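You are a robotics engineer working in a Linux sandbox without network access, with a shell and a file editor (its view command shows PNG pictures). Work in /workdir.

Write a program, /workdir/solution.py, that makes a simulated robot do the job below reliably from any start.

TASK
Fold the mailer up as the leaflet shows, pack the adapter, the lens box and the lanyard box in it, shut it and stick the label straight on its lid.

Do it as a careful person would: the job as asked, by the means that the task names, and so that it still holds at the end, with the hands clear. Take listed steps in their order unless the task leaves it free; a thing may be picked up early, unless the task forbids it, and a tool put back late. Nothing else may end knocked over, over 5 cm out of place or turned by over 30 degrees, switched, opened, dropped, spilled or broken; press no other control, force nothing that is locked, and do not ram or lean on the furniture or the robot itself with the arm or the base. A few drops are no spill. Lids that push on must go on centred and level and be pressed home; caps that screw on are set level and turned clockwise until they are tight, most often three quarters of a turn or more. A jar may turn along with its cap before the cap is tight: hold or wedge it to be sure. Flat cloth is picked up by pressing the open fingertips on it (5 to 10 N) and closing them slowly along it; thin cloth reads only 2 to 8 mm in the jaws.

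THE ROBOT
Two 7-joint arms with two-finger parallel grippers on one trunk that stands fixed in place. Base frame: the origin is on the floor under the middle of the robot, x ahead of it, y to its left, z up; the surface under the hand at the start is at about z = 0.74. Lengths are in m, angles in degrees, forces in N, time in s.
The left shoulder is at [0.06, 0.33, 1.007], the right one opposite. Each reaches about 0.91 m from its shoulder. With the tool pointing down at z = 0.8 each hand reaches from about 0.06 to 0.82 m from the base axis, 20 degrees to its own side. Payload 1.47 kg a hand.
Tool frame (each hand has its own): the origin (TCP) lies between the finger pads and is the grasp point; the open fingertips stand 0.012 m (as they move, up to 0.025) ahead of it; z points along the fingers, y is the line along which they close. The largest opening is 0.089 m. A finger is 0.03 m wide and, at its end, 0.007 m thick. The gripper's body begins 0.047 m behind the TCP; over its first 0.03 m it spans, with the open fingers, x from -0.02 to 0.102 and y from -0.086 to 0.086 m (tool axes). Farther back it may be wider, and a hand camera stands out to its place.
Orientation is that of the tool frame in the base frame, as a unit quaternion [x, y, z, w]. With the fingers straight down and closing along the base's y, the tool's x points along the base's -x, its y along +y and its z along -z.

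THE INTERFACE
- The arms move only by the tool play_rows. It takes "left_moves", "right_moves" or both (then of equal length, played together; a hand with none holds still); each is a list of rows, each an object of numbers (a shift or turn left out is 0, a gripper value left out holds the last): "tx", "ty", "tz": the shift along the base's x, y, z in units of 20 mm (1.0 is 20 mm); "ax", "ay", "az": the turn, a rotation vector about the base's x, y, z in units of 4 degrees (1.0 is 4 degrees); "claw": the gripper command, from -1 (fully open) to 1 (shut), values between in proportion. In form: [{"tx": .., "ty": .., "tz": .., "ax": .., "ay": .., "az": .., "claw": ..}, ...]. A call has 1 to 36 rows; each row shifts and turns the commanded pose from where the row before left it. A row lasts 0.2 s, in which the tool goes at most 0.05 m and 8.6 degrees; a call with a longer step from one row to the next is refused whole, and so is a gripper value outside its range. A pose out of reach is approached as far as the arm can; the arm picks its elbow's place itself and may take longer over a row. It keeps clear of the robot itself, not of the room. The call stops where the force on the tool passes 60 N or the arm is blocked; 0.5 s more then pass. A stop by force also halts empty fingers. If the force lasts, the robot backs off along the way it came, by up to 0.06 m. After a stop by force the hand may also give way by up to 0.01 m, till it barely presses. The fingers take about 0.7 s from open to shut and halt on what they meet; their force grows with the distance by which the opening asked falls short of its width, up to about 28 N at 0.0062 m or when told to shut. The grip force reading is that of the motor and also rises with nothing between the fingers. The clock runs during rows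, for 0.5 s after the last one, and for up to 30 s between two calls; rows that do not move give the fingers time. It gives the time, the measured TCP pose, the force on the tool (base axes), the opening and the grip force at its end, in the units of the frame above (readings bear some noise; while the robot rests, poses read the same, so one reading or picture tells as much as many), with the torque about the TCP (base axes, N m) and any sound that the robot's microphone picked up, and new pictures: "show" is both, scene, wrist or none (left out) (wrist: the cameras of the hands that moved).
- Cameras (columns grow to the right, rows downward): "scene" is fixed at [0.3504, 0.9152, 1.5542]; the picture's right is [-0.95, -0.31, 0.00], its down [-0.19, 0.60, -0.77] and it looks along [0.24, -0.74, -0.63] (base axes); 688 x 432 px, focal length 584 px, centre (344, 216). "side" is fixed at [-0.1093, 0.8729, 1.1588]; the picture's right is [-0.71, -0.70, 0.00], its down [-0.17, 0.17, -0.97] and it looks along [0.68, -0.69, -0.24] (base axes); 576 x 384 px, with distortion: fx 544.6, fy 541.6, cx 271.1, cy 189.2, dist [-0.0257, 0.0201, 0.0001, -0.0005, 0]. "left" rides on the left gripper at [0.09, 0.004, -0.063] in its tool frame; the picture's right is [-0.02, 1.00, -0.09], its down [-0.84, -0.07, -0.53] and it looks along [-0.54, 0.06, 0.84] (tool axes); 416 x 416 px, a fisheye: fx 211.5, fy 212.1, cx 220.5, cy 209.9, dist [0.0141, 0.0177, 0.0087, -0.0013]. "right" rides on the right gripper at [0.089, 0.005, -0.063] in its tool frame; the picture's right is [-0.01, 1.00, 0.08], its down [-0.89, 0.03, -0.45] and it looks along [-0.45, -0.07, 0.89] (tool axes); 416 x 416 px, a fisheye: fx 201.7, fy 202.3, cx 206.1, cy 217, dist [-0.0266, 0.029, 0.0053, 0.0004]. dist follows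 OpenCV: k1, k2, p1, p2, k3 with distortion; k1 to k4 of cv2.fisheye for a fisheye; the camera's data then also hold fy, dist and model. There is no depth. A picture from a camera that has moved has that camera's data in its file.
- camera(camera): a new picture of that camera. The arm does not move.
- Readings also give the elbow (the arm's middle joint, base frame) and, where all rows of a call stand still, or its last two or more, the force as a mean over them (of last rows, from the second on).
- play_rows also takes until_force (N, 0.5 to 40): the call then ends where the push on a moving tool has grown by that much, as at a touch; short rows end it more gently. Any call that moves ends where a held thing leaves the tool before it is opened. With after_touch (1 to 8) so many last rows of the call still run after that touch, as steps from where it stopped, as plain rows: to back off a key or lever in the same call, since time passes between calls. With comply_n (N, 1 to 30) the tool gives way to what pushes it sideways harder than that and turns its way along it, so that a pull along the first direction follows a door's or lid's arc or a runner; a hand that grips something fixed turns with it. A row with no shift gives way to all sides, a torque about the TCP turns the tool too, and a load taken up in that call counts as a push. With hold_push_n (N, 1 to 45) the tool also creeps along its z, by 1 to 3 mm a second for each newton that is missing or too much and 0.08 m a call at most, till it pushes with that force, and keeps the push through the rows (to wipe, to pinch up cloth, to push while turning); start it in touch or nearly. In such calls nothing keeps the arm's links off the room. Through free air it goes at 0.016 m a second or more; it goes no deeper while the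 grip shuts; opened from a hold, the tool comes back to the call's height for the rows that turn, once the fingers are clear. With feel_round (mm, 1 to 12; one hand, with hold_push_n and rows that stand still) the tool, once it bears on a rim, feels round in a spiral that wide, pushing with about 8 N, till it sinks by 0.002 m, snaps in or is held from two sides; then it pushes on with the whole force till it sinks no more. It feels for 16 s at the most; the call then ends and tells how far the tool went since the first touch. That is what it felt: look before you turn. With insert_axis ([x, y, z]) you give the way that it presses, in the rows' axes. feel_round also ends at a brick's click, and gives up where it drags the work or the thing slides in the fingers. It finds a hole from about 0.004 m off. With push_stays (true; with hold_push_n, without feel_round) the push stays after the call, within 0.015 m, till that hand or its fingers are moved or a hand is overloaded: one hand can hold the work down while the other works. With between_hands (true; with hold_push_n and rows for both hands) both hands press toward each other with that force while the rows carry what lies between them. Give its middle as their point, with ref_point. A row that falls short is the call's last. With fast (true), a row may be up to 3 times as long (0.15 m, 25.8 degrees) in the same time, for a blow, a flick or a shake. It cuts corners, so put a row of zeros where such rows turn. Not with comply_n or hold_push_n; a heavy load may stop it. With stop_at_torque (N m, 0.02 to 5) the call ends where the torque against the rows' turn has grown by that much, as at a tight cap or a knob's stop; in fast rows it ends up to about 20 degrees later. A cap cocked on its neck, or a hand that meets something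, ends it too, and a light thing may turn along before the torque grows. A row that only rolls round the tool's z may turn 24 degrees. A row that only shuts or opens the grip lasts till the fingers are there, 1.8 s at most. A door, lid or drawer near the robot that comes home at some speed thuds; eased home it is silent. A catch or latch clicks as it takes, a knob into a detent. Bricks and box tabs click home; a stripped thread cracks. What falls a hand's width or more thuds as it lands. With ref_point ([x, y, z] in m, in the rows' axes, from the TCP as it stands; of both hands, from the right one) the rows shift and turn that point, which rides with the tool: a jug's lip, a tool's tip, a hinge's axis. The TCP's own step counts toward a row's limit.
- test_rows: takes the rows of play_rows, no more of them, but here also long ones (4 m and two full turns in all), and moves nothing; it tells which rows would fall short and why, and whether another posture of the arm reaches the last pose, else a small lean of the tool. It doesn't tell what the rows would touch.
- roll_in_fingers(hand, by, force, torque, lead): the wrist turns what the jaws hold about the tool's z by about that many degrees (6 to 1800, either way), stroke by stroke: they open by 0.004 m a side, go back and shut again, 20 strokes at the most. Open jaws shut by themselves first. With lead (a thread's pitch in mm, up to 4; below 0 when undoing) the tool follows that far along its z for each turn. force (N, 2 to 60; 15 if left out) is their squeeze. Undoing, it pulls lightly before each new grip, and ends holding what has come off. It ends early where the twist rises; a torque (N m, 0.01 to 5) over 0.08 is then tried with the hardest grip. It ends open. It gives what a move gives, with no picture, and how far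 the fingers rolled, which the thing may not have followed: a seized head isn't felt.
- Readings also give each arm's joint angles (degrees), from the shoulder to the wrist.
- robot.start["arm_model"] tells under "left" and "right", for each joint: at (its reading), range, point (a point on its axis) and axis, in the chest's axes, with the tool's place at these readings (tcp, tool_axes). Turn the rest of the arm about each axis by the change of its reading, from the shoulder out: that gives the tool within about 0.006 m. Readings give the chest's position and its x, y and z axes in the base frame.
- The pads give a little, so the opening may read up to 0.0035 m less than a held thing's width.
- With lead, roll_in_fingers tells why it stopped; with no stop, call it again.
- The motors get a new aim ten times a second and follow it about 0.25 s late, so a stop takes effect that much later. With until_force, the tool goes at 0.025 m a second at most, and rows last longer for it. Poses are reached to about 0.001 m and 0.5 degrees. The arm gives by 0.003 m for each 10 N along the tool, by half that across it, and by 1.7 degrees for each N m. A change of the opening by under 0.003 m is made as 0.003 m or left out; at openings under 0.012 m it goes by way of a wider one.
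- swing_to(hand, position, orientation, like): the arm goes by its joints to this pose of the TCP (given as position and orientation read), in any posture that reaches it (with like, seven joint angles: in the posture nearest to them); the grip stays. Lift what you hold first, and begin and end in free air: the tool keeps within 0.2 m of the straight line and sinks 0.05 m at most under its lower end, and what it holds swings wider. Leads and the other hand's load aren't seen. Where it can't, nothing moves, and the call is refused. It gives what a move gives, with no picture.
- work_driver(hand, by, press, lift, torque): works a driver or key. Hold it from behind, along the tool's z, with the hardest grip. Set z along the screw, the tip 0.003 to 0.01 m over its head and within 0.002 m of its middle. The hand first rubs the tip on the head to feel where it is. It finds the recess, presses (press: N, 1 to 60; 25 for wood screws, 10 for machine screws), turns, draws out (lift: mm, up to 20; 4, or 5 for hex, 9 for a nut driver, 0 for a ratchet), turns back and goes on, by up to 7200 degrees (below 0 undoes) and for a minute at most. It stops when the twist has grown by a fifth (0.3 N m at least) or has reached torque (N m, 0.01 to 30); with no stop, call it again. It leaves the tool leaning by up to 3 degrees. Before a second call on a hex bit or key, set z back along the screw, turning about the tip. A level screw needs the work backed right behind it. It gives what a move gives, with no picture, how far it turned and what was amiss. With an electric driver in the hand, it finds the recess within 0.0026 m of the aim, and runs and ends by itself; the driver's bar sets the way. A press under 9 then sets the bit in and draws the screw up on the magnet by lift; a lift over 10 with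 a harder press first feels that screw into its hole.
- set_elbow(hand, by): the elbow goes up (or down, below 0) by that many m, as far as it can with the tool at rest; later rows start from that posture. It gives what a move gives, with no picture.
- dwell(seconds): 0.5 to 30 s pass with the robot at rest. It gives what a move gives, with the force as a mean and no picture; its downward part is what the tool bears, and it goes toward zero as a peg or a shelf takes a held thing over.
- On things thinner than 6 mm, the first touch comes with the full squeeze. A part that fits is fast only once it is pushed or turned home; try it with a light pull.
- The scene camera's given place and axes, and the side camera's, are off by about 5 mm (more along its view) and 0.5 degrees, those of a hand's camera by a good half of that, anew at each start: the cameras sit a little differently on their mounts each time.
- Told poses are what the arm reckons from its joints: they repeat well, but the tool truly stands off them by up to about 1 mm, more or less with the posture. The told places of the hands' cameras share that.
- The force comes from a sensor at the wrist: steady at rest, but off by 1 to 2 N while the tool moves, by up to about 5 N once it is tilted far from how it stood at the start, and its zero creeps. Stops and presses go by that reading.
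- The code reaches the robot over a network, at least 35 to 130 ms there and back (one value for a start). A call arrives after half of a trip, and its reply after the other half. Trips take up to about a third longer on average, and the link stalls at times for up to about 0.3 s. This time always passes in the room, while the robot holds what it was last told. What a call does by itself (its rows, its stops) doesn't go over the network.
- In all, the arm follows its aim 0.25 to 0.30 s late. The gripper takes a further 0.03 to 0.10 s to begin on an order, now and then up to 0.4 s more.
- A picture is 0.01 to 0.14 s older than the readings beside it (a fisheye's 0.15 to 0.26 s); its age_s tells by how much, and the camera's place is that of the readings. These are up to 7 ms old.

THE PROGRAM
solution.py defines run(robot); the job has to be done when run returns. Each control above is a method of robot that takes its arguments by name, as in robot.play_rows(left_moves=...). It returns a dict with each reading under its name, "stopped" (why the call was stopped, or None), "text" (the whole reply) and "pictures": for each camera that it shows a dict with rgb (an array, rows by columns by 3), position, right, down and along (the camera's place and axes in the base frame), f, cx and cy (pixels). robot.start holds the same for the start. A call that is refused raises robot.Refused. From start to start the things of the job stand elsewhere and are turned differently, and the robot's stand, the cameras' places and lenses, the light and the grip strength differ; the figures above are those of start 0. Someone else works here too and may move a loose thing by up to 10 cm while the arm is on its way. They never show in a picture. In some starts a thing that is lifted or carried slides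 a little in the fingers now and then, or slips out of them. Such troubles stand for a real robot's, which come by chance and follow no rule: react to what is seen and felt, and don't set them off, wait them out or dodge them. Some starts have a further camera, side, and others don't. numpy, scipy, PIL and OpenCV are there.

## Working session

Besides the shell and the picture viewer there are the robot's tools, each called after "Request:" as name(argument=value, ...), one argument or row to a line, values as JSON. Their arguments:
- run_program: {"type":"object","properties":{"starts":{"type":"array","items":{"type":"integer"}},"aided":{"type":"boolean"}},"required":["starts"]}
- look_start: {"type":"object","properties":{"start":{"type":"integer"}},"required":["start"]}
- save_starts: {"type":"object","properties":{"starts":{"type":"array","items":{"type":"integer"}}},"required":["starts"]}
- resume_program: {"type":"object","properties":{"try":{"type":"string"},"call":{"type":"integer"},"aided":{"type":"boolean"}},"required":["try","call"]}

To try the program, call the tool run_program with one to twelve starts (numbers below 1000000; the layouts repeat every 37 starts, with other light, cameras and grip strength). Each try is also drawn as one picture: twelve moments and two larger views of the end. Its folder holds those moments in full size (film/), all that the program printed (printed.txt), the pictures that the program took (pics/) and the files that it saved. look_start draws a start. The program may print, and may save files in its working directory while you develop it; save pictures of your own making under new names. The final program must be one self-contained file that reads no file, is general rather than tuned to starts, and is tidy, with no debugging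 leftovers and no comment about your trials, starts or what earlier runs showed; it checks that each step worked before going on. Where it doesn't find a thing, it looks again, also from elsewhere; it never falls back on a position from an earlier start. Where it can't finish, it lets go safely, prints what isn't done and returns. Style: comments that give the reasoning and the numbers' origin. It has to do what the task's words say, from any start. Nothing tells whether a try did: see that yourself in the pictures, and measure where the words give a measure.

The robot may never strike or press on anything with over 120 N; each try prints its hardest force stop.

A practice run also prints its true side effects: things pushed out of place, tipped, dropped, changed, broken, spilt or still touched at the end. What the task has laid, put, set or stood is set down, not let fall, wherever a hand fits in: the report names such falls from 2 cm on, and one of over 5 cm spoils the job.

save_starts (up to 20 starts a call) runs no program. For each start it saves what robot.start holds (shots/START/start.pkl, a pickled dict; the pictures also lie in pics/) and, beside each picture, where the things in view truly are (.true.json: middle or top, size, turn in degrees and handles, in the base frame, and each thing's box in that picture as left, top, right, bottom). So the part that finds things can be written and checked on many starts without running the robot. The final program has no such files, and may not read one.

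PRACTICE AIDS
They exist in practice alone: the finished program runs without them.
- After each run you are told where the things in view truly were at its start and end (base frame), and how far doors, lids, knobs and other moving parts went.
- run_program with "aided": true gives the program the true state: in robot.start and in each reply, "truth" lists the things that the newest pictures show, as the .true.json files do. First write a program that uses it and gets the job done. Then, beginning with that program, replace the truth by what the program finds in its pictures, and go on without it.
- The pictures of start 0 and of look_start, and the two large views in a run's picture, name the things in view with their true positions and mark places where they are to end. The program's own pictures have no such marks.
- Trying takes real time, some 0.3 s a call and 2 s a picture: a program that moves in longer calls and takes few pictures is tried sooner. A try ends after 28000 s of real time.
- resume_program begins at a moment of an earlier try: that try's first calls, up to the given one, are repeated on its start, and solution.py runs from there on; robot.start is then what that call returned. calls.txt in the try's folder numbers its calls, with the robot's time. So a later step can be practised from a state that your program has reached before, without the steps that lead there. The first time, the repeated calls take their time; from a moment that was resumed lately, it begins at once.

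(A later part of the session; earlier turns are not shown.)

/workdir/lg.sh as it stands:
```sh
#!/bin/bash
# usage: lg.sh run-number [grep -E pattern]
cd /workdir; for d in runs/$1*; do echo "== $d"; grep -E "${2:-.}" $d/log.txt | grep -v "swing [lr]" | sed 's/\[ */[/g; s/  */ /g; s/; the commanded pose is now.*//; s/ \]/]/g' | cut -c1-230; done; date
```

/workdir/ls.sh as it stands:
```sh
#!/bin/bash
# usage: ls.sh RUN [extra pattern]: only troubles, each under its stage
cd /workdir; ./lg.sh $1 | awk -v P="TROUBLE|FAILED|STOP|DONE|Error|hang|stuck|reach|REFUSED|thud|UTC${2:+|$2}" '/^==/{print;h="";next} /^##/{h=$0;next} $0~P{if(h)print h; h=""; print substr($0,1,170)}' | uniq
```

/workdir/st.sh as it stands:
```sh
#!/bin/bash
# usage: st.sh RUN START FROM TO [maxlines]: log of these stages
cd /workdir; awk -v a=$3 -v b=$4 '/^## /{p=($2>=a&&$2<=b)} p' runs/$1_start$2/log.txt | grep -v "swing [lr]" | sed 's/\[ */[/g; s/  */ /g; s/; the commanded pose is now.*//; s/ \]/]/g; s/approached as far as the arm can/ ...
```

Request:
run_program(
  starts=[146,38,47,14,64,68,66,52,85,61],
  aided=true,
)

```text
start 146: the program ran to its end; ended at 956 s after 502 calls; force stops 0; side effects: none; picture: runs/100_start146/film.png
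truly, at the start (base frame, m): mailer middle [0.489, -0.04, 0.739], turned -76.0 degrees; adapter middle [0.519, 0.426, 0.755], turned 21.0 degrees; mailer inside top [0.493, -0.039, 0.741], turned -76.0 degrees; lens box middle [0.563, 0.35, 0.753], turned 6.0 degrees; lanyard box middle [0.586, 0.26, 0.751], turned 24.0 degrees; label middle [0.481, -0.373, 0.813], turned -79.0 degrees; mailer left inner wall middle [0.444, 0.141, 0.739], turned to -0.0 degrees (shut 90.0, open 0.0); mailer left wall top middle [0.451, 0.11, 0.739], turned to -0.0 degrees (shut 90.0, open 0.0); mailer left outer wall middle [0.459, 0.079, 0.739], turned to -0.0 degrees (shut 90.0, open 0.0); mailer left front ear middle [0.39, 0.049, 0.739], turned to -0.0 degrees (shut 90.0, open 0.0); mailer left back ear middle [0.534, 0.084, 0.739], turned to 0.0 degrees (shut 90.0, open 0.0); mailer front wall middle [0.416, -0.058, 0.739], turned to 0.0 degrees (shut 90.0, open 0.0); picking tray middle [0.548, 0.356, 0.743], turned -161.0 degrees; mailer right front ear middle [0.444, -0.165, 0.739], turned to -0.0 degrees (shut 90.0, open 0.0); mailer left lid wing middle [0.609, 0.096, 0.739], turned to 0.0 degrees (shut 90.0, open 0.0); mailer right outer wall middle [0.518, -0.159, 0.739], turned to -0.0 degrees (shut 90.0, open 0.0)
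truly, at the end (base frame, m): mailer middle [0.476, 0.017, 0.739], turned -83.0 degrees; adapter middle [0.489, -0.032, 0.754], turned -81.0 degrees; mailer inside top [0.48, 0.017, 0.741], turned -83.0 degrees; lens box middle [0.473, 0.068, 0.752], turned -83.0 degrees; lanyard box middle [0.482, 0.017, 0.75], turned -83.0 degrees; label middle [0.477, 0.004, 0.797], turned -83.0 degrees; mailer left wall top middle [0.465, 0.106, 0.797], turned to 94.4 degrees (shut 90.0, open 0.0); mailer left back ear middle [0.49, 0.109, 0.766], turned to 89.4 degrees (shut 90.0, open 0.0); mailer left lid wing middle [0.468, 0.097, 0.774], turned to 92.6 degrees (shut 90.0, open 0.0); mailer left inner wall middle [0.465, 0.102, 0.769], turned to 84.9 degrees (shut 90.0, open 0.0); mailer left outer wall middle [0.464, 0.11, 0.769], turned to 89.5 degrees (shut 90.0, open 0.0); mailer lid middle [0.476, 0.017, 0.795], turned to 91.5 degrees (shut 90.0, open 0.0); mailer left front ear middle [0.438, 0.103, 0.767], turned to 89.4 degrees (shut 90.0, open 0.0); mailer back wall middle [0.522, 0.022, 0.769], turned to 91.3 degrees (shut 90.0, open 0.0); mailer tuck flap middle [0.433, 0.011, 0.768], turned to 88.1 degrees (shut 90.0, open 0.0); mailer front wall middle [0.43, 0.011, 0.768], turned to 89.1 degrees (shut 90.0, open 0.0)
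truly, parts that move: mailer left inner wall turns from 90 (shut) to 0 (open) degrees: -0 at the start, -0 to 110.2 on the way, 84.9 at the end; mailer left wall top turns from 90 (shut) to 0 (open) degrees: -0 at the start, -0 to 96.1 on the way, 94.4 at the end; mailer left outer wall turns from 90 (shut) to 0 (open) degrees: -0 at the start, -0 to 90.4 on the way, 89.5 at the end; mailer left front ear turns from 90 (shut) to 0 (open) degrees: -0 at the start, -40.4 to 150.4 on the way, 89.4 at the end; mailer left back ear turns from 90 (shut) to 0 (open) degrees: 0 at the start, -15.7 to 145.2 on the way, 89.4 at the end; mailer front wall turns from 90 (shut) to 0 (open) degrees: 0 at the start, 0 to 150 on the way, 89.1 at the end; mailer right front ear turns from 90 (shut) to 0 (open) degrees: -0 at the start, -40.4 to 150.7 on the way, 89.4 at the end; mailer left lid wing turns from 90 (shut) to 0 (open) degrees: 0 at the start, 0 to 164 on the way, 92.6 at the end

start 38: the program ran to its end; ended at 875 s after 463 calls; force stops 0; side effects: none; picture: runs/100_start38/film.png
truly, at the start (base frame, m): mailer middle [0.59, 0.007, 0.739], turned -81.0 degrees; adapter middle [0.588, 0.291, 0.754], turned -144.0 degrees; mailer inside top [0.594, 0.007, 0.74], turned -81.0 degrees; lens box middle [0.515, 0.351, 0.753], turned 38.0 degrees; lanyard box middle [0.673, 0.26, 0.75], turned 44.0 degrees; label middle [0.653, -0.31, 0.813], turned -67.0 degrees; mailer right front ear middle [0.534, -0.113, 0.739], turned to -0.0 degrees (shut 90.0, open 0.0); mailer front wall middle [0.516, -0.005, 0.739], turned to 0.0 degrees (shut 90.0, open 0.0); mailer right outer wall middle [0.609, -0.115, 0.739], turned to -0.0 degrees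 (shut 90.0, open 0.0); mailer right wall top middle [0.614, -0.147, 0.739], turned to -0.0 degrees (shut 90.0, open 0.0); mailer right inner wall middle [0.618, -0.178, 0.739], turned to -0.0 degrees (shut 90.0, open 0.0); mailer left front ear middle [0.501, 0.104, 0.739], turned to -0.0 degrees (shut 90.0, open 0.0); mailer right back ear middle [0.68, -0.091, 0.739], turned to 0.0 degrees (shut 90.0, open 0.0); mailer back wall middle [0.665, 0.018, 0.739], turned to -0.0 degrees (shut 90.0, open 0.0); label feeder middle [0.702, -0.289, 0.775], turned -67.0 degrees; mailer left outer wall middle [0.572, 0.128, 0.739], turned to -0.0 degrees (shut 90.0, open 0.0)
truly, at the end (base frame, m): mailer middle [0.538, 0.042, 0.739], turned -83.0 degrees; adapter middle [0.553, -0.007, 0.753], turned 98.0 degrees; mailer inside top [0.542, 0.042, 0.74], turned -83.0 degrees; lens box middle [0.535, 0.093, 0.752], turned -84.0 degrees; lanyard box middle [0.546, 0.042, 0.749], turned -83.0 degrees; label middle [0.541, 0.026, 0.797], turned -84.0 degrees; mailer left wall top middle [0.527, 0.132, 0.796], turned to 92.6 degrees (shut 90.0, open 0.0); mailer left back ear middle [0.553, 0.135, 0.766], turned to 89.4 degrees (shut 90.0, open 0.0); mailer left lid wing middle [0.53, 0.122, 0.774], turned to 95.0 degrees (shut 90.0, open 0.0); mailer left inner wall middle [0.528, 0.128, 0.768], turned to 86.7 degrees (shut 90.0, open 0.0); mailer left outer wall middle [0.527, 0.135, 0.768], turned to 89.5 degrees (shut 90.0, open 0.0); mailer lid middle [0.538, 0.042, 0.794], turned to 91.5 degrees (shut 90.0, open 0.0); mailer back wall middle [0.584, 0.048, 0.768], turned to 91.3 degrees (shut 90.0, open 0.0); mailer left front ear middle [0.501, 0.128, 0.766], turned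 to 89.4 degrees (shut 90.0, open 0.0); mailer tuck flap middle [0.494, 0.037, 0.767], turned to 88.0 degrees (shut 90.0, open 0.0); mailer front wall middle [0.491, 0.036, 0.767], turned to 89.1 degrees (shut 90.0, open 0.0)
truly, parts that move: mailer right front ear turns from 90 (shut) to 0 (open) degrees: -0 at the start, -42.7 to 149.6 on the way, 89.4 at the end; mailer front wall turns from 90 (shut) to 0 (open) degrees: 0 at the start, 0 to 150.6 on the way, 89.1 at the end; mailer right outer wall turns from 90 (shut) to 0 (open) degrees: -0 at the start, -1.4 to 90.4 on the way, 89.5 at the end; mailer right wall top turns from 90 (shut) to 0 (open) degrees: -0 at the start, -0.3 to 98.8 on the way, 94.5 at the end; mailer right inner wall turns from 90 (shut) to 0 (open) degrees: -0 at the start, -1.2 to 110.7 on the way, 84.8 at the end; mailer left front ear turns from 90 (shut) to 0 (open) degrees: -0 at the start, -42.7 to 150.6 on the way, 89.4 at the end; mailer right back ear turns from 90 (shut) to 0 (open) degrees: 0 at the start, -50.1 to 153.4 on the way, 89.4 at the end; mailer back wall turns from 90 (shut) to 0 (open) degrees: -0 at the start, -0 to 154.3 on the way, 91.3 at the end

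start 47: the program ran to its end; ended at 896 s after 458 calls; force stops 0; side effects: none; picture: runs/100_start47/film.png
truly, at the start (base frame, m): mailer middle [0.555, -0.043, 0.74], turned -120.0 degrees; adapter middle [0.597, 0.344, 0.755], turned -172.0 degrees; mailer inside top [0.559, -0.045, 0.741], turned -120.0 degrees; lens box middle [0.658, 0.279, 0.754], turned 154.0 degrees; lanyard box middle [0.724, 0.185, 0.752], turned -130.0 degrees; label middle [0.499, -0.389, 0.814], turned -123.0 degrees; mailer right inner wall middle [0.463, -0.205, 0.74], turned to -0.0 degrees (shut 90.0, open 0.0); mailer right wall top middle [0.478, -0.178, 0.74], turned to -0.0 degrees (shut 90.0, open 0.0); mailer left front ear middle [0.546, 0.089, 0.74], turned to -0.0 degrees (shut 90.0, open 0.0); mailer right outer wall middle [0.494, -0.149, 0.74], turned to -0.0 degrees (shut 90.0, open 0.0); mailer right front ear middle [0.436, -0.102, 0.74], turned to -0.0 degrees (shut 90.0, open 0.0); mailer right back ear middle [0.565, -0.175, 0.74], turned to 0.0 degrees (shut 90.0, open 0.0); mailer front wall middle [0.49, -0.006, 0.74], turned to 0.0 degrees (shut 90.0, open 0.0); mailer left wall top middle [0.632, 0.091, 0.74], turned to -0.0 degrees (shut 90.0, open 0.0); mailer left outer wall middle [0.616, 0.063, 0.74], turned to -0.0 degrees (shut 90.0, open 0.0); mailer left inner wall middle [0.648, 0.119, 0.74], turned to -0.0 degrees (shut 90.0, open 0.0)
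truly, at the end (base frame, m): mailer middle [0.512, -0.021, 0.74], turned -90.0 degrees; adapter middle [0.519, -0.072, 0.754], turned 91.0 degrees; mailer inside top [0.516, -0.021, 0.741], turned -90.0 degrees; lens box middle [0.518, 0.03, 0.752], turned -90.0 degrees; lanyard box middle [0.52, -0.021, 0.751], turned -91.0 degrees; label middle [0.513, -0.035, 0.798], turned -90.0 degrees; mailer left wall top middle [0.512, 0.07, 0.797], turned to 94.7 degrees (shut 90.0, open 0.0); mailer left back ear middle [0.538, 0.069, 0.767], turned to 89.4 degrees (shut 90.0, open 0.0); mailer left lid wing middle [0.514, 0.06, 0.775], turned to 93.8 degrees (shut 90.0, open 0.0); mailer left inner wall middle [0.512, 0.066, 0.769], turned to 84.5 degrees (shut 90.0, open 0.0); mailer left outer wall middle [0.512, 0.073, 0.769], turned to 89.5 degrees (shut 90.0, open 0.0); mailer lid middle [0.512, -0.021, 0.796], turned to 91.5 degrees (shut 90.0, open 0.0); mailer back wall middle [0.558, -0.021, 0.769], turned to 91.2 degrees (shut 90.0, open 0.0); mailer left front ear middle [0.485, 0.069, 0.767], turned to 89.4 degrees (shut 90.0, open 0.0); mailer tuck flap middle [0.468, -0.021, 0.768], turned to 88.1 degrees (shut 90.0, open 0.0); mailer front wall middle [0.465, -0.021, 0.768], turned to 89.2 degrees (shut 90.0, open 0.0)
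truly, parts that move: mailer right inner wall turns from 90 (shut) to 0 (open) degrees: -0 at the start, -1.8 to 110.7 on the way, 84.6 at the end; mailer right wall top turns from 90 (shut) to 0 (open) degrees: -0 at the start, -0.8 to 98.9 on the way, 94.7 at the end; mailer left front ear turns from 90 (shut) to 0 (open) degrees: -0 at the start, -27.9 to 152 on the way, 89.4 at the end; mailer right outer wall turns from 90 (shut) to 0 (open) degrees: -0 at the start, -2.6 to 90.4 on the way, 89.5 at the end; mailer right front ear turns from 90 (shut) to 0 (open) degrees: -0 at the start, -27.9 to 157.8 on the way, 89.4 at the end; mailer right back ear turns from 90 (shut) to 0 (open) degrees: 0 at the start, -14.8 to 151.9 on the way, 89.4 at the end; mailer front wall turns from 90 (shut) to 0 (open) degrees: 0 at the start, 0 to 147 on the way, 89.2 at the end; mailer left wall top turns from 90 (shut) to 0 (open) degrees: -0 at the start, -0 to 95.5 on the way, 94.7 at the end

start 14: the program ran to its end; ended at 1025 s after 523 calls; force stops 0; side effects: none; picture: runs/100_start14/film.png
truly, at the start (base frame, m): mailer middle [0.706, -0.222, 0.742], turned 121.0 degrees; adapter middle [0.815, 0.02, 0.758], turned -32.0 degrees; mailer inside top [0.703, -0.224, 0.744], turned 121.0 degrees; lens box middle [0.72, 0.102, 0.755], turned 145.0 degrees; lanyard box middle [0.685, 0.149, 0.755], turned 147.0 degrees; label middle [0.589, -0.518, 0.816], turned -73.0 degrees; mailer tuck flap middle [0.519, -0.337, 0.742], turned to -0.0 degrees (shut 90.0, open 0.0); mailer lid middle [0.579, -0.3, 0.742], turned to -0.0 degrees (shut 90.0, open 0.0); label feeder middle [0.639, -0.502, 0.778], turned -73.0 degrees; mailer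 left lid wing middle [0.633, -0.388, 0.742], turned to 0.0 degrees (shut 90.0, open 0.0); mailer right lid wing middle [0.525, -0.212, 0.742], turned to 0.0 degrees (shut 90.0, open 0.0); mailer back wall middle [0.642, -0.262, 0.742], turned to -0.0 degrees (shut 90.0, open 0.0); mailer left back ear middle [0.701, -0.355, 0.742], turned to 0.0 degrees (shut 90.0, open 0.0); mailer right back ear middle [0.586, -0.167, 0.742], turned to 0.0 degrees (shut 90.0, open 0.0); mailer left outer wall middle [0.77, -0.327, 0.742], turned to -0.0 degrees (shut 90.0, open 0.0); mailer right outer wall middle [0.642, -0.118, 0.742], turned to -0.0 degrees (shut 90.0, open 0.0)
truly, at the end (base frame, m): mailer middle [0.569, -0.116, 0.742], turned -101.0 degrees; adapter middle [0.565, -0.17, 0.757], turned -100.0 degrees; mailer inside top [0.573, -0.117, 0.744], turned -101.0 degrees; lens box middle [0.583, -0.07, 0.754], turned -100.0 degrees; lanyard box middle [0.575, -0.122, 0.753], turned -101.0 degrees; label middle [0.566, -0.132, 0.8], turned -101.0 degrees; mailer left wall top middle [0.587, -0.028, 0.8], turned to 94.7 degrees (shut 90.0, open 0.0); mailer left back ear middle [0.612, -0.033, 0.769], turned to 89.4 degrees (shut 90.0, open 0.0); mailer left lid wing middle [0.586, -0.037, 0.777], turned to 92.8 degrees (shut 90.0, open 0.0); mailer left inner wall middle [0.586, -0.032, 0.771], turned to 84.6 degrees (shut 90.0, open 0.0); mailer left outer wall middle [0.587, -0.025, 0.771], turned to 89.5 degrees (shut 90.0, open 0.0); mailer lid middle [0.57, -0.117, 0.798], turned to 91.5 degrees (shut 90.0, open 0.0); mailer back wall middle [0.614, -0.125, 0.771], turned to 91.3 degrees (shut 90.0, open 0.0); mailer left front ear middle [0.56, -0.023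, 0.77], turned to 89.4 degrees (shut 90.0, open 0.0); mailer tuck flap middle [0.526, -0.108, 0.77], turned to 88.1 degrees (shut 90.0, open 0.0); mailer front wall middle [0.523, -0.108, 0.771], turned to 89.1 degrees (shut 90.0, open 0.0)
truly, parts that move: mailer tuck flap turns from 90 (shut) to 0 (open) degrees: -0 at the start, -2.1 to 119.1 on the way, 88.1 at the end; mailer lid turns from 90 (shut) to 0 (open) degrees: -0 at the start, -1.8 to 91.5 on the way, 91.5 at the end; mailer left lid wing turns from 90 (shut) to 0 (open) degrees: 0 at the start, 0 to 164.4 on the way, 92.8 at the end; mailer right lid wing turns from 90 (shut) to 0 (open) degrees: 0 at the start, -5.5 to 165.4 on the way, 93.7 at the end; mailer back wall turns from 90 (shut) to 0 (open) degrees: -0 at the start, -0.3 to 148 on the way, 91.3 at the end; mailer left back ear turns from 90 (shut) to 0 (open) degrees: 0 at the start, -7.8 to 144.2 on the way, 89.4 at the end; mailer right back ear turns from 90 (shut) to 0 (open) degrees: 0 at the start, -23.8 to 154.3 on the way, 89.4 at the end; mailer left outer wall turns from 90 (shut) to 0 (open) degrees: -0 at the start, -0 to 90.4 on the way, 89.5 at the end

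start 64: the program ran to its end; ended at 946 s after 507 calls; force stops 0; side effects: none; picture: runs/100_start64/film.png
truly, at the start (base frame, m): mailer middle [0.594, -0.084, 0.745], turned -97.0 degrees; adapter middle [0.646, 0.363, 0.762], turned 2.0 degrees; mailer inside top [0.598, -0.085, 0.746], turned -97.0 degrees; lens box middle [0.561, 0.28, 0.759], turned 41.0 degrees; lanyard box middle [0.529, 0.18, 0.756], turned 70.0 degrees; label middle [0.602, -0.401, 0.819], turned -116.0 degrees; mailer right front ear middle [0.508, -0.185, 0.745], turned to -0.0 degrees (shut 90.0, open 0.0); mailer right outer wall middle [0.58, -0.206, 0.745], turned to -0.0 degrees (shut 90.0, open 0.0); mailer right wall top middle [0.577, -0.238, 0.745], turned to -0.0 degrees (shut 90.0, open 0.0); mailer right inner wall middle [0.573, -0.269, 0.745], turned to -0.0 degrees (shut 90.0, open 0.0); mailer front wall middle [0.52, -0.076, 0.745], turned to 0.0 degrees (shut 90.0, open 0.0); mailer right back ear middle [0.655, -0.202, 0.745], turned to 0.0 degrees (shut 90.0, open 0.0); mailer back wall middle [0.67, -0.093, 0.745], turned to -0.0 degrees (shut 90.0, open 0.0); mailer left front ear middle [0.533, 0.033, 0.745], turned to -0.0 degrees (shut 90.0, open 0.0); mailer right lid wing middle [0.731, -0.203, 0.745], turned to 0.0 degrees (shut 90.0, open 0.0); picking tray middle [0.581, 0.286, 0.748], turned 153.0 degrees
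truly, at the end (base frame, m): mailer middle [0.546, -0.056, 0.745], turned -91.0 degrees; adapter middle [0.549, -0.108, 0.761], turned 90.0 degrees; mailer inside top [0.55, -0.056, 0.746], turned -91.0 degrees; lens box middle [0.553, -0.008, 0.758], turned -92.0 degrees; lanyard box middle [0.557, -0.059, 0.755], turned -91.0 degrees; label middle [0.546, -0.072, 0.803], turned -92.0 degrees; mailer left wall top middle [0.548, 0.034, 0.803], turned to 94.2 degrees (shut 90.0, open 0.0); mailer left back ear middle [0.574, 0.034, 0.772], turned to 89.4 degrees (shut 90.0, open 0.0); mailer left lid wing middle [0.55, 0.025, 0.78], turned to 92.1 degrees (shut 90.0, open 0.0); mailer left inner wall middle [0.548, 0.031, 0.774], turned to 85.1 degrees (shut 90.0, open 0.0); mailer left outer wall middle [0.549, 0.038, 0.774], turned to 89.5 degrees (shut 90.0, open 0.0); mailer lid middle [0.547, -0.056, 0.801], turned to 91.5 degrees (shut 90.0, open 0.0); mailer back wall middle [0.592, -0.057, 0.774], turned to 91.3 degrees (shut 90.0, open 0.0); mailer left front ear middle [0.522, 0.035, 0.773], turned to 89.4 degrees (shut 90.0, open 0.0); mailer tuck flap middle [0.502, -0.055, 0.773], turned to 88.1 degrees (shut 90.0, open 0.0); mailer front wall middle [0.499, -0.055, 0.774], turned to 89.1 degrees (shut 90.0, open 0.0)
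truly, parts that move: mailer right front ear turns from 90 (shut) to 0 (open) degrees: -0 at the start, -54.7 to 151 on the way, 89.4 at the end; mailer right outer wall turns from 90 (shut) to 0 (open) degrees: -0 at the start, -3.1 to 90.4 on the way, 89.5 at the end; mailer right wall top turns from 90 (shut) to 0 (open) degrees: -0 at the start, -0.6 to 98.9 on the way, 94.5 at the end; mailer right inner wall turns from 90 (shut) to 0 (open) degrees: -0 at the start, -1.1 to 117.8 on the way, 84.8 at the end; mailer front wall turns from 90 (shut) to 0 (open) degrees: 0 at the start, 0 to 153.8 on the way, 89.1 at the end; mailer right back ear turns from 90 (shut) to 0 (open) degrees: 0 at the start, -16.4 to 158.1 on the way, 89.4 at the end; mailer back wall turns from 90 (shut) to 0 (open) degrees: -0 at the start, -0 to 145.2 on the way, 91.3 at the end; mailer left front ear turns from 90 (shut) to 0 (open) degrees: -0 at the start, -54.7 to 150.6 on the way, 89.4 at the end

start 68: the program ran to its end; ended at 976 s after 506 calls; force stops 0; side effects: none; picture: runs/100_start68/film.png
truly, at the start (base frame, m): mailer middle [0.469, 0.052, 0.746], turned -90.0 degrees; adapter middle [0.519, 0.421, 0.763], turned -13.0 degrees; mailer inside top [0.473, 0.052, 0.748], turned -90.0 degrees; lens box middle [0.423, 0.389, 0.76], turned 154.0 degrees; lanyard box middle [0.604, 0.48, 0.758], turned 66.0 degrees; label middle [0.527, -0.247, 0.82], turned -69.0 degrees; picking tray middle [0.536, 0.425, 0.75], turned -67.0 degrees; mailer left inner wall middle [0.469, 0.239, 0.746], turned to -0.0 degrees (shut 90.0, open 0.0); mailer left wall top middle [0.469, 0.207, 0.746], turned to -0.0 degrees (shut 90.0, open 0.0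); mailer right front ear middle [0.395, -0.058, 0.746], turned to -0.0 degrees (shut 90.0, open 0.0); mailer left outer wall middle [0.469, 0.175, 0.746], turned to -0.0 degrees (shut 90.0, open 0.0); mailer left front ear middle [0.395, 0.162, 0.746], turned to -0.0 degrees (shut 90.0, open 0.0); mailer right outer wall middle [0.469, -0.07, 0.746], turned to -0.0 degrees (shut 90.0, open 0.0); mailer right wall top middle [0.469, -0.103, 0.746], turned to -0.0 degrees (shut 90.0, open 0.0); mailer right inner wall middle [0.469, -0.134, 0.746], turned to -0.0 degrees (shut 90.0, open 0.0); mailer front wall middle [0.394, 0.052, 0.746], turned to 0.0 degrees (shut 90.0, open 0.0)
truly, at the end (base frame, m): mailer middle [0.489, 0.135, 0.746], turned -84.0 degrees; adapter middle [0.499, 0.088, 0.762], turned 97.0 degrees; mailer inside top [0.493, 0.135, 0.748], turned -84.0 degrees; lens box middle [0.488, 0.187, 0.759], turned -84.0 degrees; lanyard box middle [0.49, 0.137, 0.757], turned -85.0 degrees; label middle [0.492, 0.117, 0.804], turned -85.0 degrees; mailer left wall top middle [0.479, 0.225, 0.804], turned to 93.7 degrees (shut 90.0, open 0.0); mailer left back ear middle [0.505, 0.227, 0.773], turned to 89.4 degrees (shut 90.0, open 0.0); mailer left lid wing middle [0.482, 0.216, 0.781], turned to 92.9 degrees (shut 90.0, open 0.0); mailer left inner wall middle [0.48, 0.221, 0.776], turned to 85.6 degrees (shut 90.0, open 0.0); mailer left outer wall middle [0.479, 0.228, 0.776], turned to 89.5 degrees (shut 90.0, open 0.0); mailer lid middle [0.489, 0.135, 0.802], turned to 91.5 degrees (shut 90.0, open 0.0); mailer left front ear middle [0.453, 0.222, 0.774], turned to 89.4 degrees (shut 90.0, open 0.0); mailer back wall middle [0.534, 0.14,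 0.776], turned to 91.3 degrees (shut 90.0, open 0.0); mailer tuck flap middle [0.445, 0.13, 0.774], turned to 88.1 degrees (shut 90.0, open 0.0); mailer front wall middle [0.442, 0.13, 0.775], turned to 89.1 degrees (shut 90.0, open 0.0)
truly, parts that move: mailer left inner wall turns from 90 (shut) to 0 (open) degrees: -0 at the start, -2 to 109.9 on the way, 85.6 at the end; mailer left wall top turns from 90 (shut) to 0 (open) degrees: -0 at the start, -1.1 to 98.7 on the way, 93.7 at the end; mailer right front ear turns from 90 (shut) to 0 (open) degrees: -0 at the start, -48.3 to 151.8 on the way, 89.4 at the end; mailer left outer wall turns from 90 (shut) to 0 (open) degrees: -0 at the start, -3.1 to 90.4 on the way, 89.5 at the end; mailer left front ear turns from 90 (shut) to 0 (open) degrees: -0 at the start, -48.3 to 153.2 on the way, 89.4 at the end; mailer right outer wall turns from 90 (shut) to 0 (open) degrees: -0 at the start, -0 to 90.4 on the way, 89.5 at the end; mailer right wall top turns from 90 (shut) to 0 (open) degrees: -0 at the start, -0.4 to 99 on the way, 94.3 at the end; mailer right inner wall turns from 90 (shut) to 0 (open) degrees: -0 at the start, -0 to 109.5 on the way, 85 at the end

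start 66: the program ran to its end; ended at 962 s after 508 calls; force stops 0; side effects: none; picture: runs/100_start66/film.png
truly, at the start (base frame, m): mailer middle [0.531, -0.059, 0.742], turned -81.0 degrees; adapter middle [0.521, 0.282, 0.757], turned -60.0 degrees; mailer inside top [0.535, -0.058, 0.744], turned -81.0 degrees; lens box middle [0.619, 0.26, 0.756], turned 112.0 degrees; lanyard box middle [0.709, 0.236, 0.754], turned -80.0 degrees; label middle [0.591, -0.362, 0.816], turned -103.0 degrees; mailer front wall middle [0.457, -0.07, 0.742], turned to 0.0 degrees (shut 90.0, open 0.0); mailer right front ear middle [0.475, -0.178, 0.742], turned to -0.0 degrees (shut 90.0, open 0.0); mailer right outer wall middle [0.55, -0.18, 0.742], turned to -0.0 degrees (shut 90.0, open 0.0); mailer right wall top middle [0.555, -0.212, 0.742], turned to -0.0 degrees (shut 90.0, open 0.0); mailer left front ear middle [0.441, 0.039, 0.742], turned to -0.0 degrees (shut 90.0, open 0.0); mailer right inner wall middle [0.559, -0.243, 0.742], turned to -0.0 degrees (shut 90.0, open 0.0); mailer back wall middle [0.606, -0.047, 0.742], turned to -0.0 degrees (shut 90.0, open 0.0); mailer right back ear middle [0.621, -0.156, 0.742], turned to 0.0 degrees (shut 90.0, open 0.0); mailer left inner wall middle [0.503, 0.126, 0.742], turned to -0.0 degrees (shut 90.0, open 0.0); mailer left outer wall middle [0.513, 0.063, 0.742], turned to -0.0 degrees (shut 90.0, open 0.0)
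truly, at the end (base frame, m): mailer middle [0.505, -0.001, 0.742], turned -95.0 degrees; adapter middle [0.51, -0.052, 0.757], turned 87.0 degrees; mailer inside top [0.509, -0.001, 0.744], turned -95.0 degrees; lens box middle [0.511, 0.048, 0.756], turned -94.0 degrees; lanyard box middle [0.514, -0.004, 0.753], turned -95.0 degrees; label middle [0.502, -0.016, 0.8], turned -95.0 degrees; mailer left wall top middle [0.513, 0.089, 0.8], turned to 94.0 degrees (shut 90.0, open 0.0); mailer left back ear middle [0.538, 0.087, 0.769], turned to 89.4 degrees (shut 90.0, open 0.0); mailer left lid wing middle [0.514, 0.08, 0.777], turned to 92.9 degrees (shut 90.0, open 0.0); mailer left inner wall middle [0.512, 0.085, 0.772], turned to 85.3 degrees (shut 90.0, open 0.0); mailer left outer wall middle [0.513, 0.092, 0.772], turned to 89.5 degrees (shut 90.0, open 0.0); mailer lid middle [0.506, -0.001, 0.798], turned to 91.5 degrees (shut 90.0, open 0.0); mailer back wall middle [0.551, -0.004, 0.772], turned to 91.3 degrees (shut 90.0, open 0.0); mailer left front ear middle [0.486, 0.091, 0.77], turned to 89.4 degrees (shut 90.0, open 0.0); mailer tuck flap middle [0.462, 0.003, 0.771], turned to 88.0 degrees (shut 90.0, open 0.0); mailer front wall middle [0.459, 0.003, 0.771], turned to 89.1 degrees (shut 90.0, open 0.0)
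truly, parts that move: mailer front wall turns from 90 (shut) to 0 (open) degrees: 0 at the start, 0 to 149.3 on the way, 89.1 at the end; mailer right front ear turns from 90 (shut) to 0 (open) degrees: -0 at the start, -37.5 to 156.9 on the way, 89.4 at the end; mailer right outer wall turns from 90 (shut) to 0 (open) degrees: -0 at the start, -2.7 to 90.4 on the way, 89.5 at the end; mailer right wall top turns from 90 (shut) to 0 (open) degrees: -0 at the start, -0.7 to 99.1 on the way, 94.6 at the end; mailer left front ear turns from 90 (shut) to 0 (open) degrees: -0 at the start, -37.5 to 152 on the way, 89.4 at the end; mailer right inner wall turns from 90 (shut) to 0 (open) degrees: -0 at the start, -1.3 to 109.9 on the way, 84.6 at the end; mailer back wall turns from 90 (shut) to 0 (open) degrees: -0 at the start, -0 to 154.7 on the way, 91.3 at the end; mailer right back ear turns from 90 (shut) to 0 (open) degrees: 0 at the start, -50.8 to 156.6 on the way, 89.4 at the end

start 52: the program ran to its end; ended at 989 s after 525 calls; force stops 1, the hardest at 60 N; side effects: none; picture: runs/100_start52/film.png
truly, at the start (base frame, m): mailer middle [0.569, 0.14, 0.747], turned -38.0 degrees; adapter middle [0.453, 0.477, 0.763], turned 177.0 degrees; mailer inside top [0.571, 0.143, 0.749], turned -38.0 degrees; lens box middle [0.537, 0.472, 0.761], turned -167.0 degrees; lanyard box middle [0.609, 0.506, 0.759], turned 33.0 degrees; label middle [0.549, -0.177, 0.821], turned -56.0 degrees; mailer front wall middle [0.523, 0.08, 0.747], turned to 0.0 degrees (shut 90.0, open 0.0); label feeder middle [0.592, -0.147, 0.783], turned -56.0 degrees; mailer left inner wall middle [0.421, 0.254, 0.747], turned to -0.0 degrees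 (shut 90.0, open 0.0); mailer right front ear middle [0.611, 0.014, 0.747], turned to -0.0 degrees (shut 90.0, open 0.0); picking tray middle [0.54, 0.501, 0.751], turned -84.0 degrees; mailer left front ear middle [0.437, 0.149, 0.747], turned to -0.0 degrees (shut 90.0, open 0.0); mailer left wall top middle [0.446, 0.235, 0.747], turned to -0.0 degrees (shut 90.0, open 0.0); mailer left back ear middle [0.527, 0.266, 0.747], turned to 0.0 degrees (shut 90.0, open 0.0); mailer left lid wing middle [0.579, 0.321, 0.747], turned to 0.0 degrees (shut 90.0, open 0.0); mailer left outer wall middle [0.472, 0.215, 0.747], turned to -0.0 degrees (shut 90.0, open 0.0)
truly, at the end (base frame, m): mailer middle [0.5, 0.205, 0.747], turned -82.0 degrees; adapter middle [0.51, 0.155, 0.762], turned -80.0 degrees; mailer inside top [0.504, 0.205, 0.749], turned -82.0 degrees; lens box middle [0.501, 0.256, 0.76], turned -84.0 degrees; lanyard box middle [0.508, 0.202, 0.758], turned -82.0 degrees; label middle [0.5, 0.193, 0.805], turned -83.0 degrees; mailer left wall top middle [0.488, 0.294, 0.805], turned to 93.8 degrees (shut 90.0, open 0.0); mailer left back ear middle [0.514, 0.298, 0.774], turned to 89.4 degrees (shut 90.0, open 0.0); mailer left lid wing middle [0.491, 0.285, 0.782], turned to 92.8 degrees (shut 90.0, open 0.0); mailer left inner wall middle [0.489, 0.29, 0.777], turned to 85.4 degrees (shut 90.0, open 0.0); mailer left outer wall middle [0.488, 0.298, 0.777], turned to 89.5 degrees (shut 90.0, open 0.0); mailer lid middle [0.501, 0.205, 0.803], turned to 91.5 degrees (shut 90.0, open 0.0); mailer left front ear middle [0.462, 0.291, 0.775], turned to 89.4 degrees (shut 90.0, open 0.0); mailer back wall middle [0.546, 0.211, 0.777], turned to 91.3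 degrees (shut 90.0, open 0.0); mailer tuck flap middle [0.457, 0.199, 0.776], turned to 88.1 degrees (shut 90.0, open 0.0); mailer front wall middle [0.454, 0.199, 0.776], turned to 89.1 degrees (shut 90.0, open 0.0)
truly, parts that move: mailer front wall turns from 90 (shut) to 0 (open) degrees: 0 at the start, 0 to 153.4 on the way, 89.1 at the end; mailer left inner wall turns from 90 (shut) to 0 (open) degrees: -0 at the start, -0.8 to 109 on the way, 85.4 at the end; mailer right front ear turns from 90 (shut) to 0 (open) degrees: -0 at the start, -53.3 to 151.2 on the way, 89.4 at the end; mailer left front ear turns from 90 (shut) to 0 (open) degrees: -0 at the start, -53.3 to 150.2 on the way, 89.4 at the end; mailer left wall top turns from 90 (shut) to 0 (open) degrees: -0 at the start, -0.5 to 98.5 on the way, 93.8 at the end; mailer left back ear turns from 90 (shut) to 0 (open) degrees: 0 at the start, -0.4 to 149.2 on the way, 89.4 at the end; mailer left lid wing turns from 90 (shut) to 0 (open) degrees: 0 at the start, 0 to 164.6 on the way, 92.8 at the end; mailer left outer wall turns from 90 (shut) to 0 (open) degrees: -0 at the start, -5.4 to 90.4 on the way, 89.5 at the end

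start 85: the program ran to its end; ended at 941 s after 495 calls; force stops 0; side effects: none; picture: runs/100_start85/film.png
truly, at the start (base frame, m): mailer middle [0.573, 0.144, 0.735], turned -49.0 degrees; adapter middle [0.517, 0.613, 0.75], turned -41.0 degrees; mailer inside top [0.576, 0.146, 0.736], turned -49.0 degrees; lens box middle [0.495, 0.54, 0.748], turned 20.0 degrees; lanyard box middle [0.485, 0.409, 0.746], turned -59.0 degrees; label middle [0.674, -0.142, 0.809], turned -67.0 degrees; mailer front wall middle [0.516, 0.095, 0.735], turned to 0.0 degrees (shut 90.0, open 0.0); mailer right front ear middle [0.589, 0.012, 0.735], turned to -0.0 degrees (shut 90.0, open 0.0); mailer left front ear middle [0.446, 0.179, 0.735], turned to -0.0 degrees (shut 90.0, open 0.0); mailer right outer wall middle [0.653, 0.051, 0.735], turned to -0.0 degrees (shut 90.0, open 0.0); mailer left outer wall middle [0.494, 0.236, 0.735], turned to -0.0 degrees (shut 90.0, open 0.0); picking tray middle [0.508, 0.517, 0.738], turned 162.0 degrees; mailer right wall top middle [0.674, 0.026, 0.735], turned to -0.0 degrees (shut 90.0, open 0.0); mailer left wall top middle [0.473, 0.261, 0.735], turned to -0.0 degrees (shut 90.0, open 0.0); mailer back wall middle [0.631, 0.193, 0.735], turned to -0.0 degrees (shut 90.0, open 0.0); mailer right inner wall middle [0.695, 0.002, 0.735], turned to -0.0 degrees (shut 90.0, open 0.0)
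truly, at the end (base frame, m): mailer middle [0.547, 0.176, 0.735], turned -99.0 degrees; adapter middle [0.548, 0.127, 0.749], turned 83.0 degrees; mailer inside top [0.551, 0.175, 0.736], turned -99.0 degrees; lens box middle [0.563, 0.224, 0.747], turned 82.0 degrees; lanyard box middle [0.557, 0.174, 0.745], turned 81.0 degrees; label middle [0.544, 0.162, 0.793], turned -99.0 degrees; mailer left wall top middle [0.56, 0.265, 0.792], turned to 94.5 degrees (shut 90.0, open 0.0); mailer left back ear middle [0.586, 0.261, 0.762], turned to 89.4 degrees (shut 90.0, open 0.0); mailer left lid wing middle [0.561, 0.255, 0.77], turned to 92.5 degrees (shut 90.0, open 0.0); mailer left inner wall middle [0.56, 0.261, 0.764], turned to 84.7 degrees (shut 90.0, open 0.0); mailer left outer wall middle [0.561, 0.268, 0.764], turned to 89.5 degrees (shut 90.0, open 0.0); mailer lid middle [0.547, 0.176, 0.791], turned to 91.5 degrees (shut 90.0, open 0.0); mailer back wall middle [0.592, 0.169, 0.764], turned to 91.2 degrees (shut 90.0, open 0.0); mailer left front ear middle [0.534, 0.269, 0.762], turned to 89.4 degrees (shut 90.0, open 0.0); mailer tuck flap middle [0.503, 0.182, 0.763], turned to 88.1 degrees (shut 90.0, open 0.0); mailer front wall middle [0.5, 0.183, 0.763], turned to 89.2 degrees (shut 90.0, open 0.0)
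truly, parts that move: mailer front wall turns from 90 (shut) to 0 (open) degrees: 0 at the start, 0 to 149.8 on the way, 89.2 at the end; mailer right front ear turns from 90 (shut) to 0 (open) degrees: -0 at the start, -39.6 to 150.6 on the way, 89.4 at the end; mailer left front ear turns from 90 (shut) to 0 (open) degrees: -0 at the start, -39.6 to 151.4 on the way, 89.4 at the end; mailer right outer wall turns from 90 (shut) to 0 (open) degrees: -0 at the start, -0 to 90.4 on the way, 89.5 at the end; mailer left outer wall turns from 90 (shut) to 0 (open) degrees: -0 at the start, -0.9 to 90.4 on the way, 89.5 at the end; mailer right wall top turns from 90 (shut) to 0 (open) degrees: -0 at the start, -0.5 to 99 on the way, 94.3 at the end; mailer left wall top turns from 90 (shut) to 0 (open) degrees: -0 at the start, -1.1 to 97.3 on the way, 94.5 at the end; mailer back wall turns from 90 (shut) to 0 (open) degrees: -0 at the start, -0 to 143.8 on the way, 91.2 at the end

start 61: the program ran to its end; ended at 894 s after 460 calls; force stops 0; side effects: none; picture: runs/100_start61/film.png
truly, at the start (base frame, m): mailer middle [0.531, -0.266, 0.747], turned -96.0 degrees; adapter middle [0.726, 0.182, 0.764], turned 27.0 degrees; mailer inside top [0.535, -0.266, 0.749], turned -96.0 degrees; lens box middle [0.65, 0.165, 0.761], turned 134.0 degrees; lanyard box middle [0.552, 0.132, 0.759], turned 21.0 degrees; label middle [0.562, -0.487, 0.821], turned -112.0 degrees; mailer right front ear middle [0.445, -0.367, 0.747], turned to -0.0 degrees (shut 90.0, open 0.0); mailer right outer wall middle [0.518, -0.387, 0.747], turned to -0.0 degrees (shut 90.0, open 0.0); mailer front wall middle [0.456, -0.257, 0.747], turned to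 0.0 degrees (shut 90.0, open 0.0); mailer right wall top middle [0.514, -0.42, 0.747], turned to -0.0 degrees (shut 90.0, open 0.0); mailer right back ear middle [0.592, -0.383, 0.747], turned to 0.0 degrees (shut 90.0, open 0.0); mailer right inner wall middle [0.511, -0.451, 0.747], turned to -0.0 degrees (shut 90.0, open 0.0); mailer back wall middle [0.606, -0.274, 0.747], turned to -0.0 degrees (shut 90.0, open 0.0); label feeder middle [0.611, -0.507, 0.783], turned -112.0 degrees; mailer right lid wing middle [0.668, -0.384, 0.747], turned to 0.0 degrees (shut 90.0, open 0.0); mailer left front ear middle [0.469, -0.148, 0.747], turned to -0.0 degrees (shut 90.0, open 0.0)
truly, at the end (base frame, m): mailer middle [0.523, -0.107, 0.747], turned -91.0 degrees; adapter middle [0.525, -0.158, 0.762], turned 91.0 degrees; mailer inside top [0.527, -0.107, 0.749], turned -91.0 degrees; lens box middle [0.524, -0.057, 0.76], turned -90.0 degrees; lanyard box middle [0.529, -0.108, 0.758], turned 90.0 degrees; label middle [0.524, -0.124, 0.805], turned -92.0 degrees; mailer left wall top middle [0.525, -0.017, 0.805], turned to 94.0 degrees (shut 90.0, open 0.0); mailer left back ear middle [0.55, -0.018, 0.774], turned to 89.4 degrees (shut 90.0, open 0.0); mailer left lid wing middle [0.526, -0.026, 0.782], turned to 92.8 degrees (shut 90.0, open 0.0); mailer left inner wall middle [0.525, -0.021, 0.777], turned to 85.3 degrees (shut 90.0, open 0.0); mailer left outer wall middle [0.525, -0.014, 0.777], turned to 89.5 degrees (shut 90.0, open 0.0); mailer lid middle [0.523, -0.107, 0.803], turned to 91.5 degrees (shut 90.0, open 0.0); mailer back wall middle [0.568, -0.108, 0.777], turned to 91.3 degrees (shut 90.0, open 0.0); mailer left front ear middle [0.498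, -0.017, 0.775], turned to 89.4 degrees (shut 90.0, open 0.0); mailer tuck flap middle [0.479, -0.106, 0.775], turned to 88.1 degrees (shut 90.0, open 0.0); mailer front wall middle [0.476, -0.106, 0.776], turned to 89.1 degrees (shut 90.0, open 0.0)
truly, parts that move: mailer right front ear turns from 90 (shut) to 0 (open) degrees: -0 at the start, -55.2 to 154.8 on the way, 89.4 at the end; mailer right outer wall turns from 90 (shut) to 0 (open) degrees: -0 at the start, -3.1 to 90.4 on the way, 89.5 at the end; mailer front wall turns from 90 (shut) to 0 (open) degrees: 0 at the start, 0 to 154 on the way, 89.1 at the end; mailer right wall top turns from 90 (shut) to 0 (open) degrees: -0 at the start, -0.4 to 99.1 on the way, 94.7 at the end; mailer right back ear turns from 90 (shut) to 0 (open) degrees: 0 at the start, -42.6 to 153.6 on the way, 89.4 at the end; mailer right inner wall turns from 90 (shut) to 0 (open) degrees: -0 at the start, -0.6 to 109.8 on the way, 84.6 at the end; mailer back wall turns from 90 (shut) to 0 (open) degrees: -0 at the start, -0 to 151.9 on the way, 91.3 at the end; mailer right lid wing turns from 90 (shut) to 0 (open) degrees: 0 at the start, -6.3 to 163.6 on the way, 92.8 at the end
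```

```bash
cd /workdir && ./ls.sh 100 | grep -v "left the tool\|^DONE\|is stretched; short by 0.00" | awk '/^##/{h=$0;next} {if(h&&$0!~/^==/)print h; h=""; print}' | cut -c1-130; for d in runs/100_start*; do awk '/^## /{p=($2==6)} p&&/ under /' $d/log.txt | sed 's/.* R \[/[/; s/ d\[[^]]*\]//; s/  */ /g' | awk -v d=${d##*start} '{printf "%s %s; ", d, $0}'; done | sed 's/ w0.0//g'
```

```text
== runs/100_start14
== runs/100_start146
## 2 raise the front wall call 54 t=99
TROUBLE Trouble('the front wall has not come up')
== runs/100_start38
== runs/100_start47
== runs/100_start52
## 8 pack the lens box call 271 t=519
TROUBLE Trouble('the lens box is not in the jaws')
## 9 make room for the lanyard box call 330 t=600
 [343] STOP stopped in row 10 (right hand): the force on the tool passed its limit at 60 N (the readings are from after the stop);
TROUBLE Trouble('stopped in row 10 (right hand): the force on the tool passed its limit at 60 N (the readings are from after the s
== runs/100_start61
== runs/100_start64
## 5 fold the left side call 132 t=261
TROUBLE Trouble('the inner wall does not come against the outer one')
== runs/100_start66
## 6 fold the right side call 200 t=378
TROUBLE Trouble('the side wall has not come up')
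== runs/100_start68
## 5 fold the left side call 137 t=284
TROUBLE Trouble('the side wall has not come up')
== runs/100_start85
## 10 pack the lanyard box call 328 t=617
TROUBLE Trouble('the fingers met something beside the lanyard box')
## 16 press the label on straight call 485 t=916
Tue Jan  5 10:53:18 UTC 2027
14 [195 -9 52] [ 0 -2 -2] t18 ; 146 [194 -9 53] [0 0 0] t18 ; 38 [196 -11 54] [1 0 1] t18 ; 47 [193 -8 54] [0 0 0] t18 ; 52 [195 -9 53] [0 1 0] t18 ; 61 [194 -11 54] [ 1 0 -1] t18 ; 64 [194 -11 53] [0 0 0] t18 ; 66 [194 -12 52] [0 0 0] t7 ; 66 [194 -9 52] [1 0 0] t18 ; 68 [195 -12 53] [0 1 0] t18 ; 85 [194 -9 54] [-1 0 0] t18 ; 
```

```bash
cd /workdir; cp -r src tmp/src_100; f(){ sed 's/ RW=[-0-9]*//; s/ *$//' | cut -c1-135; }; ./st.sh 100 52 8 9 30 | grep -v "in box\|over\|TROUBLE" | f | head -16; echo; ./st.sh 100 66 6 6 12 | grep "back ear\|under\| 90 " | f;  ./st.sh 100 68 5 5 12 | grep "back ear\|under\| 90 " | f; ./st.sh 100 64 5 5 24 | grep -v "^ears\|rolled" | tail -12 | head -8 | f
```

```text
## 8 pack the lens box call 271 t=519
 290 gripped lens box seen 41.9 g0.2 L [-264 65 9] w12.8 [-1 0 0] d[-1.4 -0.9 0.6] t0 ada[35 3 16]y1t0
 291 fail L [-264 65 9] w12.8 [-1 0 0] d[-1.4 -0.9 0.6] t0 ada[35 3 16]y1t0
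 292 fail R [188 1 135] w0.0 [0 0 0] d[-1.4 -0.9 0.6] t0 ada[35 3 16]y1t0
 304 loc r m0.88/242 mv [1 0 0] d[-0.8 -0.9 0.6] t0 F(88) B(90) lid(-2) ada[35 3 16]y1t0
 315 gripped lens box seen 41.9 g9.6 L [-316 49 11] w40.8 [-1 0 0] d[-0.8 -0.9 0.6] t0 ada[35 3 16]y1t0
 320 loc r m0.87/250 mv [0 0 0] d[-0.8 -0.8 0.5] t0 F(88) B(90) lid(-2) ada[35 3 16]y1t0
 324 set L [-38 3 10] w40.8 [0 0 0] d[-0.8 -0.8 0.5] t0 len[-38 5 14]y1t0 ada[35 3 16]y1t0
 330 loc r m0.90/248 mv [-2 -1 -1] d[-1. -0. 0.6] t0 F(88) B(90) lid(-2) len[-38 6 14]y1t0 ada[35 4 16]y1t0
 limits LJ7=173
## 9 make room for the lanyard box call 330 t=600
 342 loc r m0.90/249 mv [0 0 0] d[-0.9 -0.2 0.7] t0 F(88) B(90) lid(-2) len[-38 6 14]y1t0 ada[35 4 16]y1t0
 [343] STOP stopped in row 10 (right hand): the force on the tool passed its limit at 60 N (the readings are from after the stop); the 
 344 fail L [-209 -39 105] w0.0 [-1 0 0] d[2.1 -0.6 -0.3] t0 len[-37 6 14]y1t0 ada[35 3 16]y1t0
 345 fail R [84 -1 73] w5.6 [1 1 2] d[2.1 -0.6 -0.3] t0 len[-37 6 14]y1t0 ada[35 3 16]y1t0
 366 loc r m0.86/254 mv [-3 0 1] d[-1.1 -0.2 0.4] t0 F(89) B(89) lid(-1) len[-38 6 14]y1t0 ada[35 3 16]y1t0

 214 back ear L [-46 -47 24] w3.2 [0 0 6] R [69 27 26] w0.0 [1 -1 0] d[-0.6 -0.6 -0.3] t1 RBE=157 RFE=88
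 223 under R [194 -12 52] w0.0 [0 0 0] d[4.6 -0.5 -0.5] t7
 225 90 L [-48 -47 34] w3.2 [-3 0 20] R [96 -17 92] w0.0 [0 0 0] d[-5.3 -5.6 -0.5] t2
 149 back ear L [-76 35 28] w0.0 [0 -1 0] R [44 -47 23] w3.2 [3 -1 5] d[-3.2 -0.4 0.6] t0 B=71 F=89 LBE=144 LFE=84
 158 under L [-192 -13 54] w0.0 [0 0 0] d[-2.9 -1.1 0.5] t8 RO=4
 160 90 L [-97 -15 93] w0.0 [0 0 0] R [48 -47 33] w2.8 [5 -3 20] d[4. -3.4 0.5] t0
 175 on R [74 59 34] w2.9 [-1 1 6] d[-1.8 -1.4 0.1] t1 lid=0
 177 upright R [74 48 37] w2.9 [0 -1 8] d[-1.8 -1.4 0.1] t0 B=87 lid=0
 179 loc l m0.94/171 mv [3 1 0] d[0.7 -0.1 -0.1] t0 B=87(88) lid=0(-2) F(86) LO(44)
 182 45 L [-79 -5 55] w52.0 [-1 0 2] R [74 48 36] w2.9 [0 -1 8] d[-0.3 -0.1 -0.1] t0 LBE=90 LFE=90 LI=10 LO=90 LT=98
 186 low L [-81 -4 24] w43.9 [1 1 5] R [74 48 36] w2.9 [-1 0 8] d[0.7 -0.1 -0.1] t0 LBE=90 LFE=90 LO=90 LT=99
 188 shut L [-83 -6 29] w26.8 [1 -2 12] R [73 48 36] w2.9 [-2 0 8] d[1.7 -1.1 0.9] t0 LBE=89 LFE=89 LO=90 LT=98
TROUBLE Trouble('the inner wall does not come against the outer one')
 189 fail L [-83 -6 29] w26.8 [1 -2 12] R [73 48 36] w2.9 [-2 0 8] d[1.7 -1.1 0.9] t0 LBE=89 LFE=89 LO=90 LT=98
```

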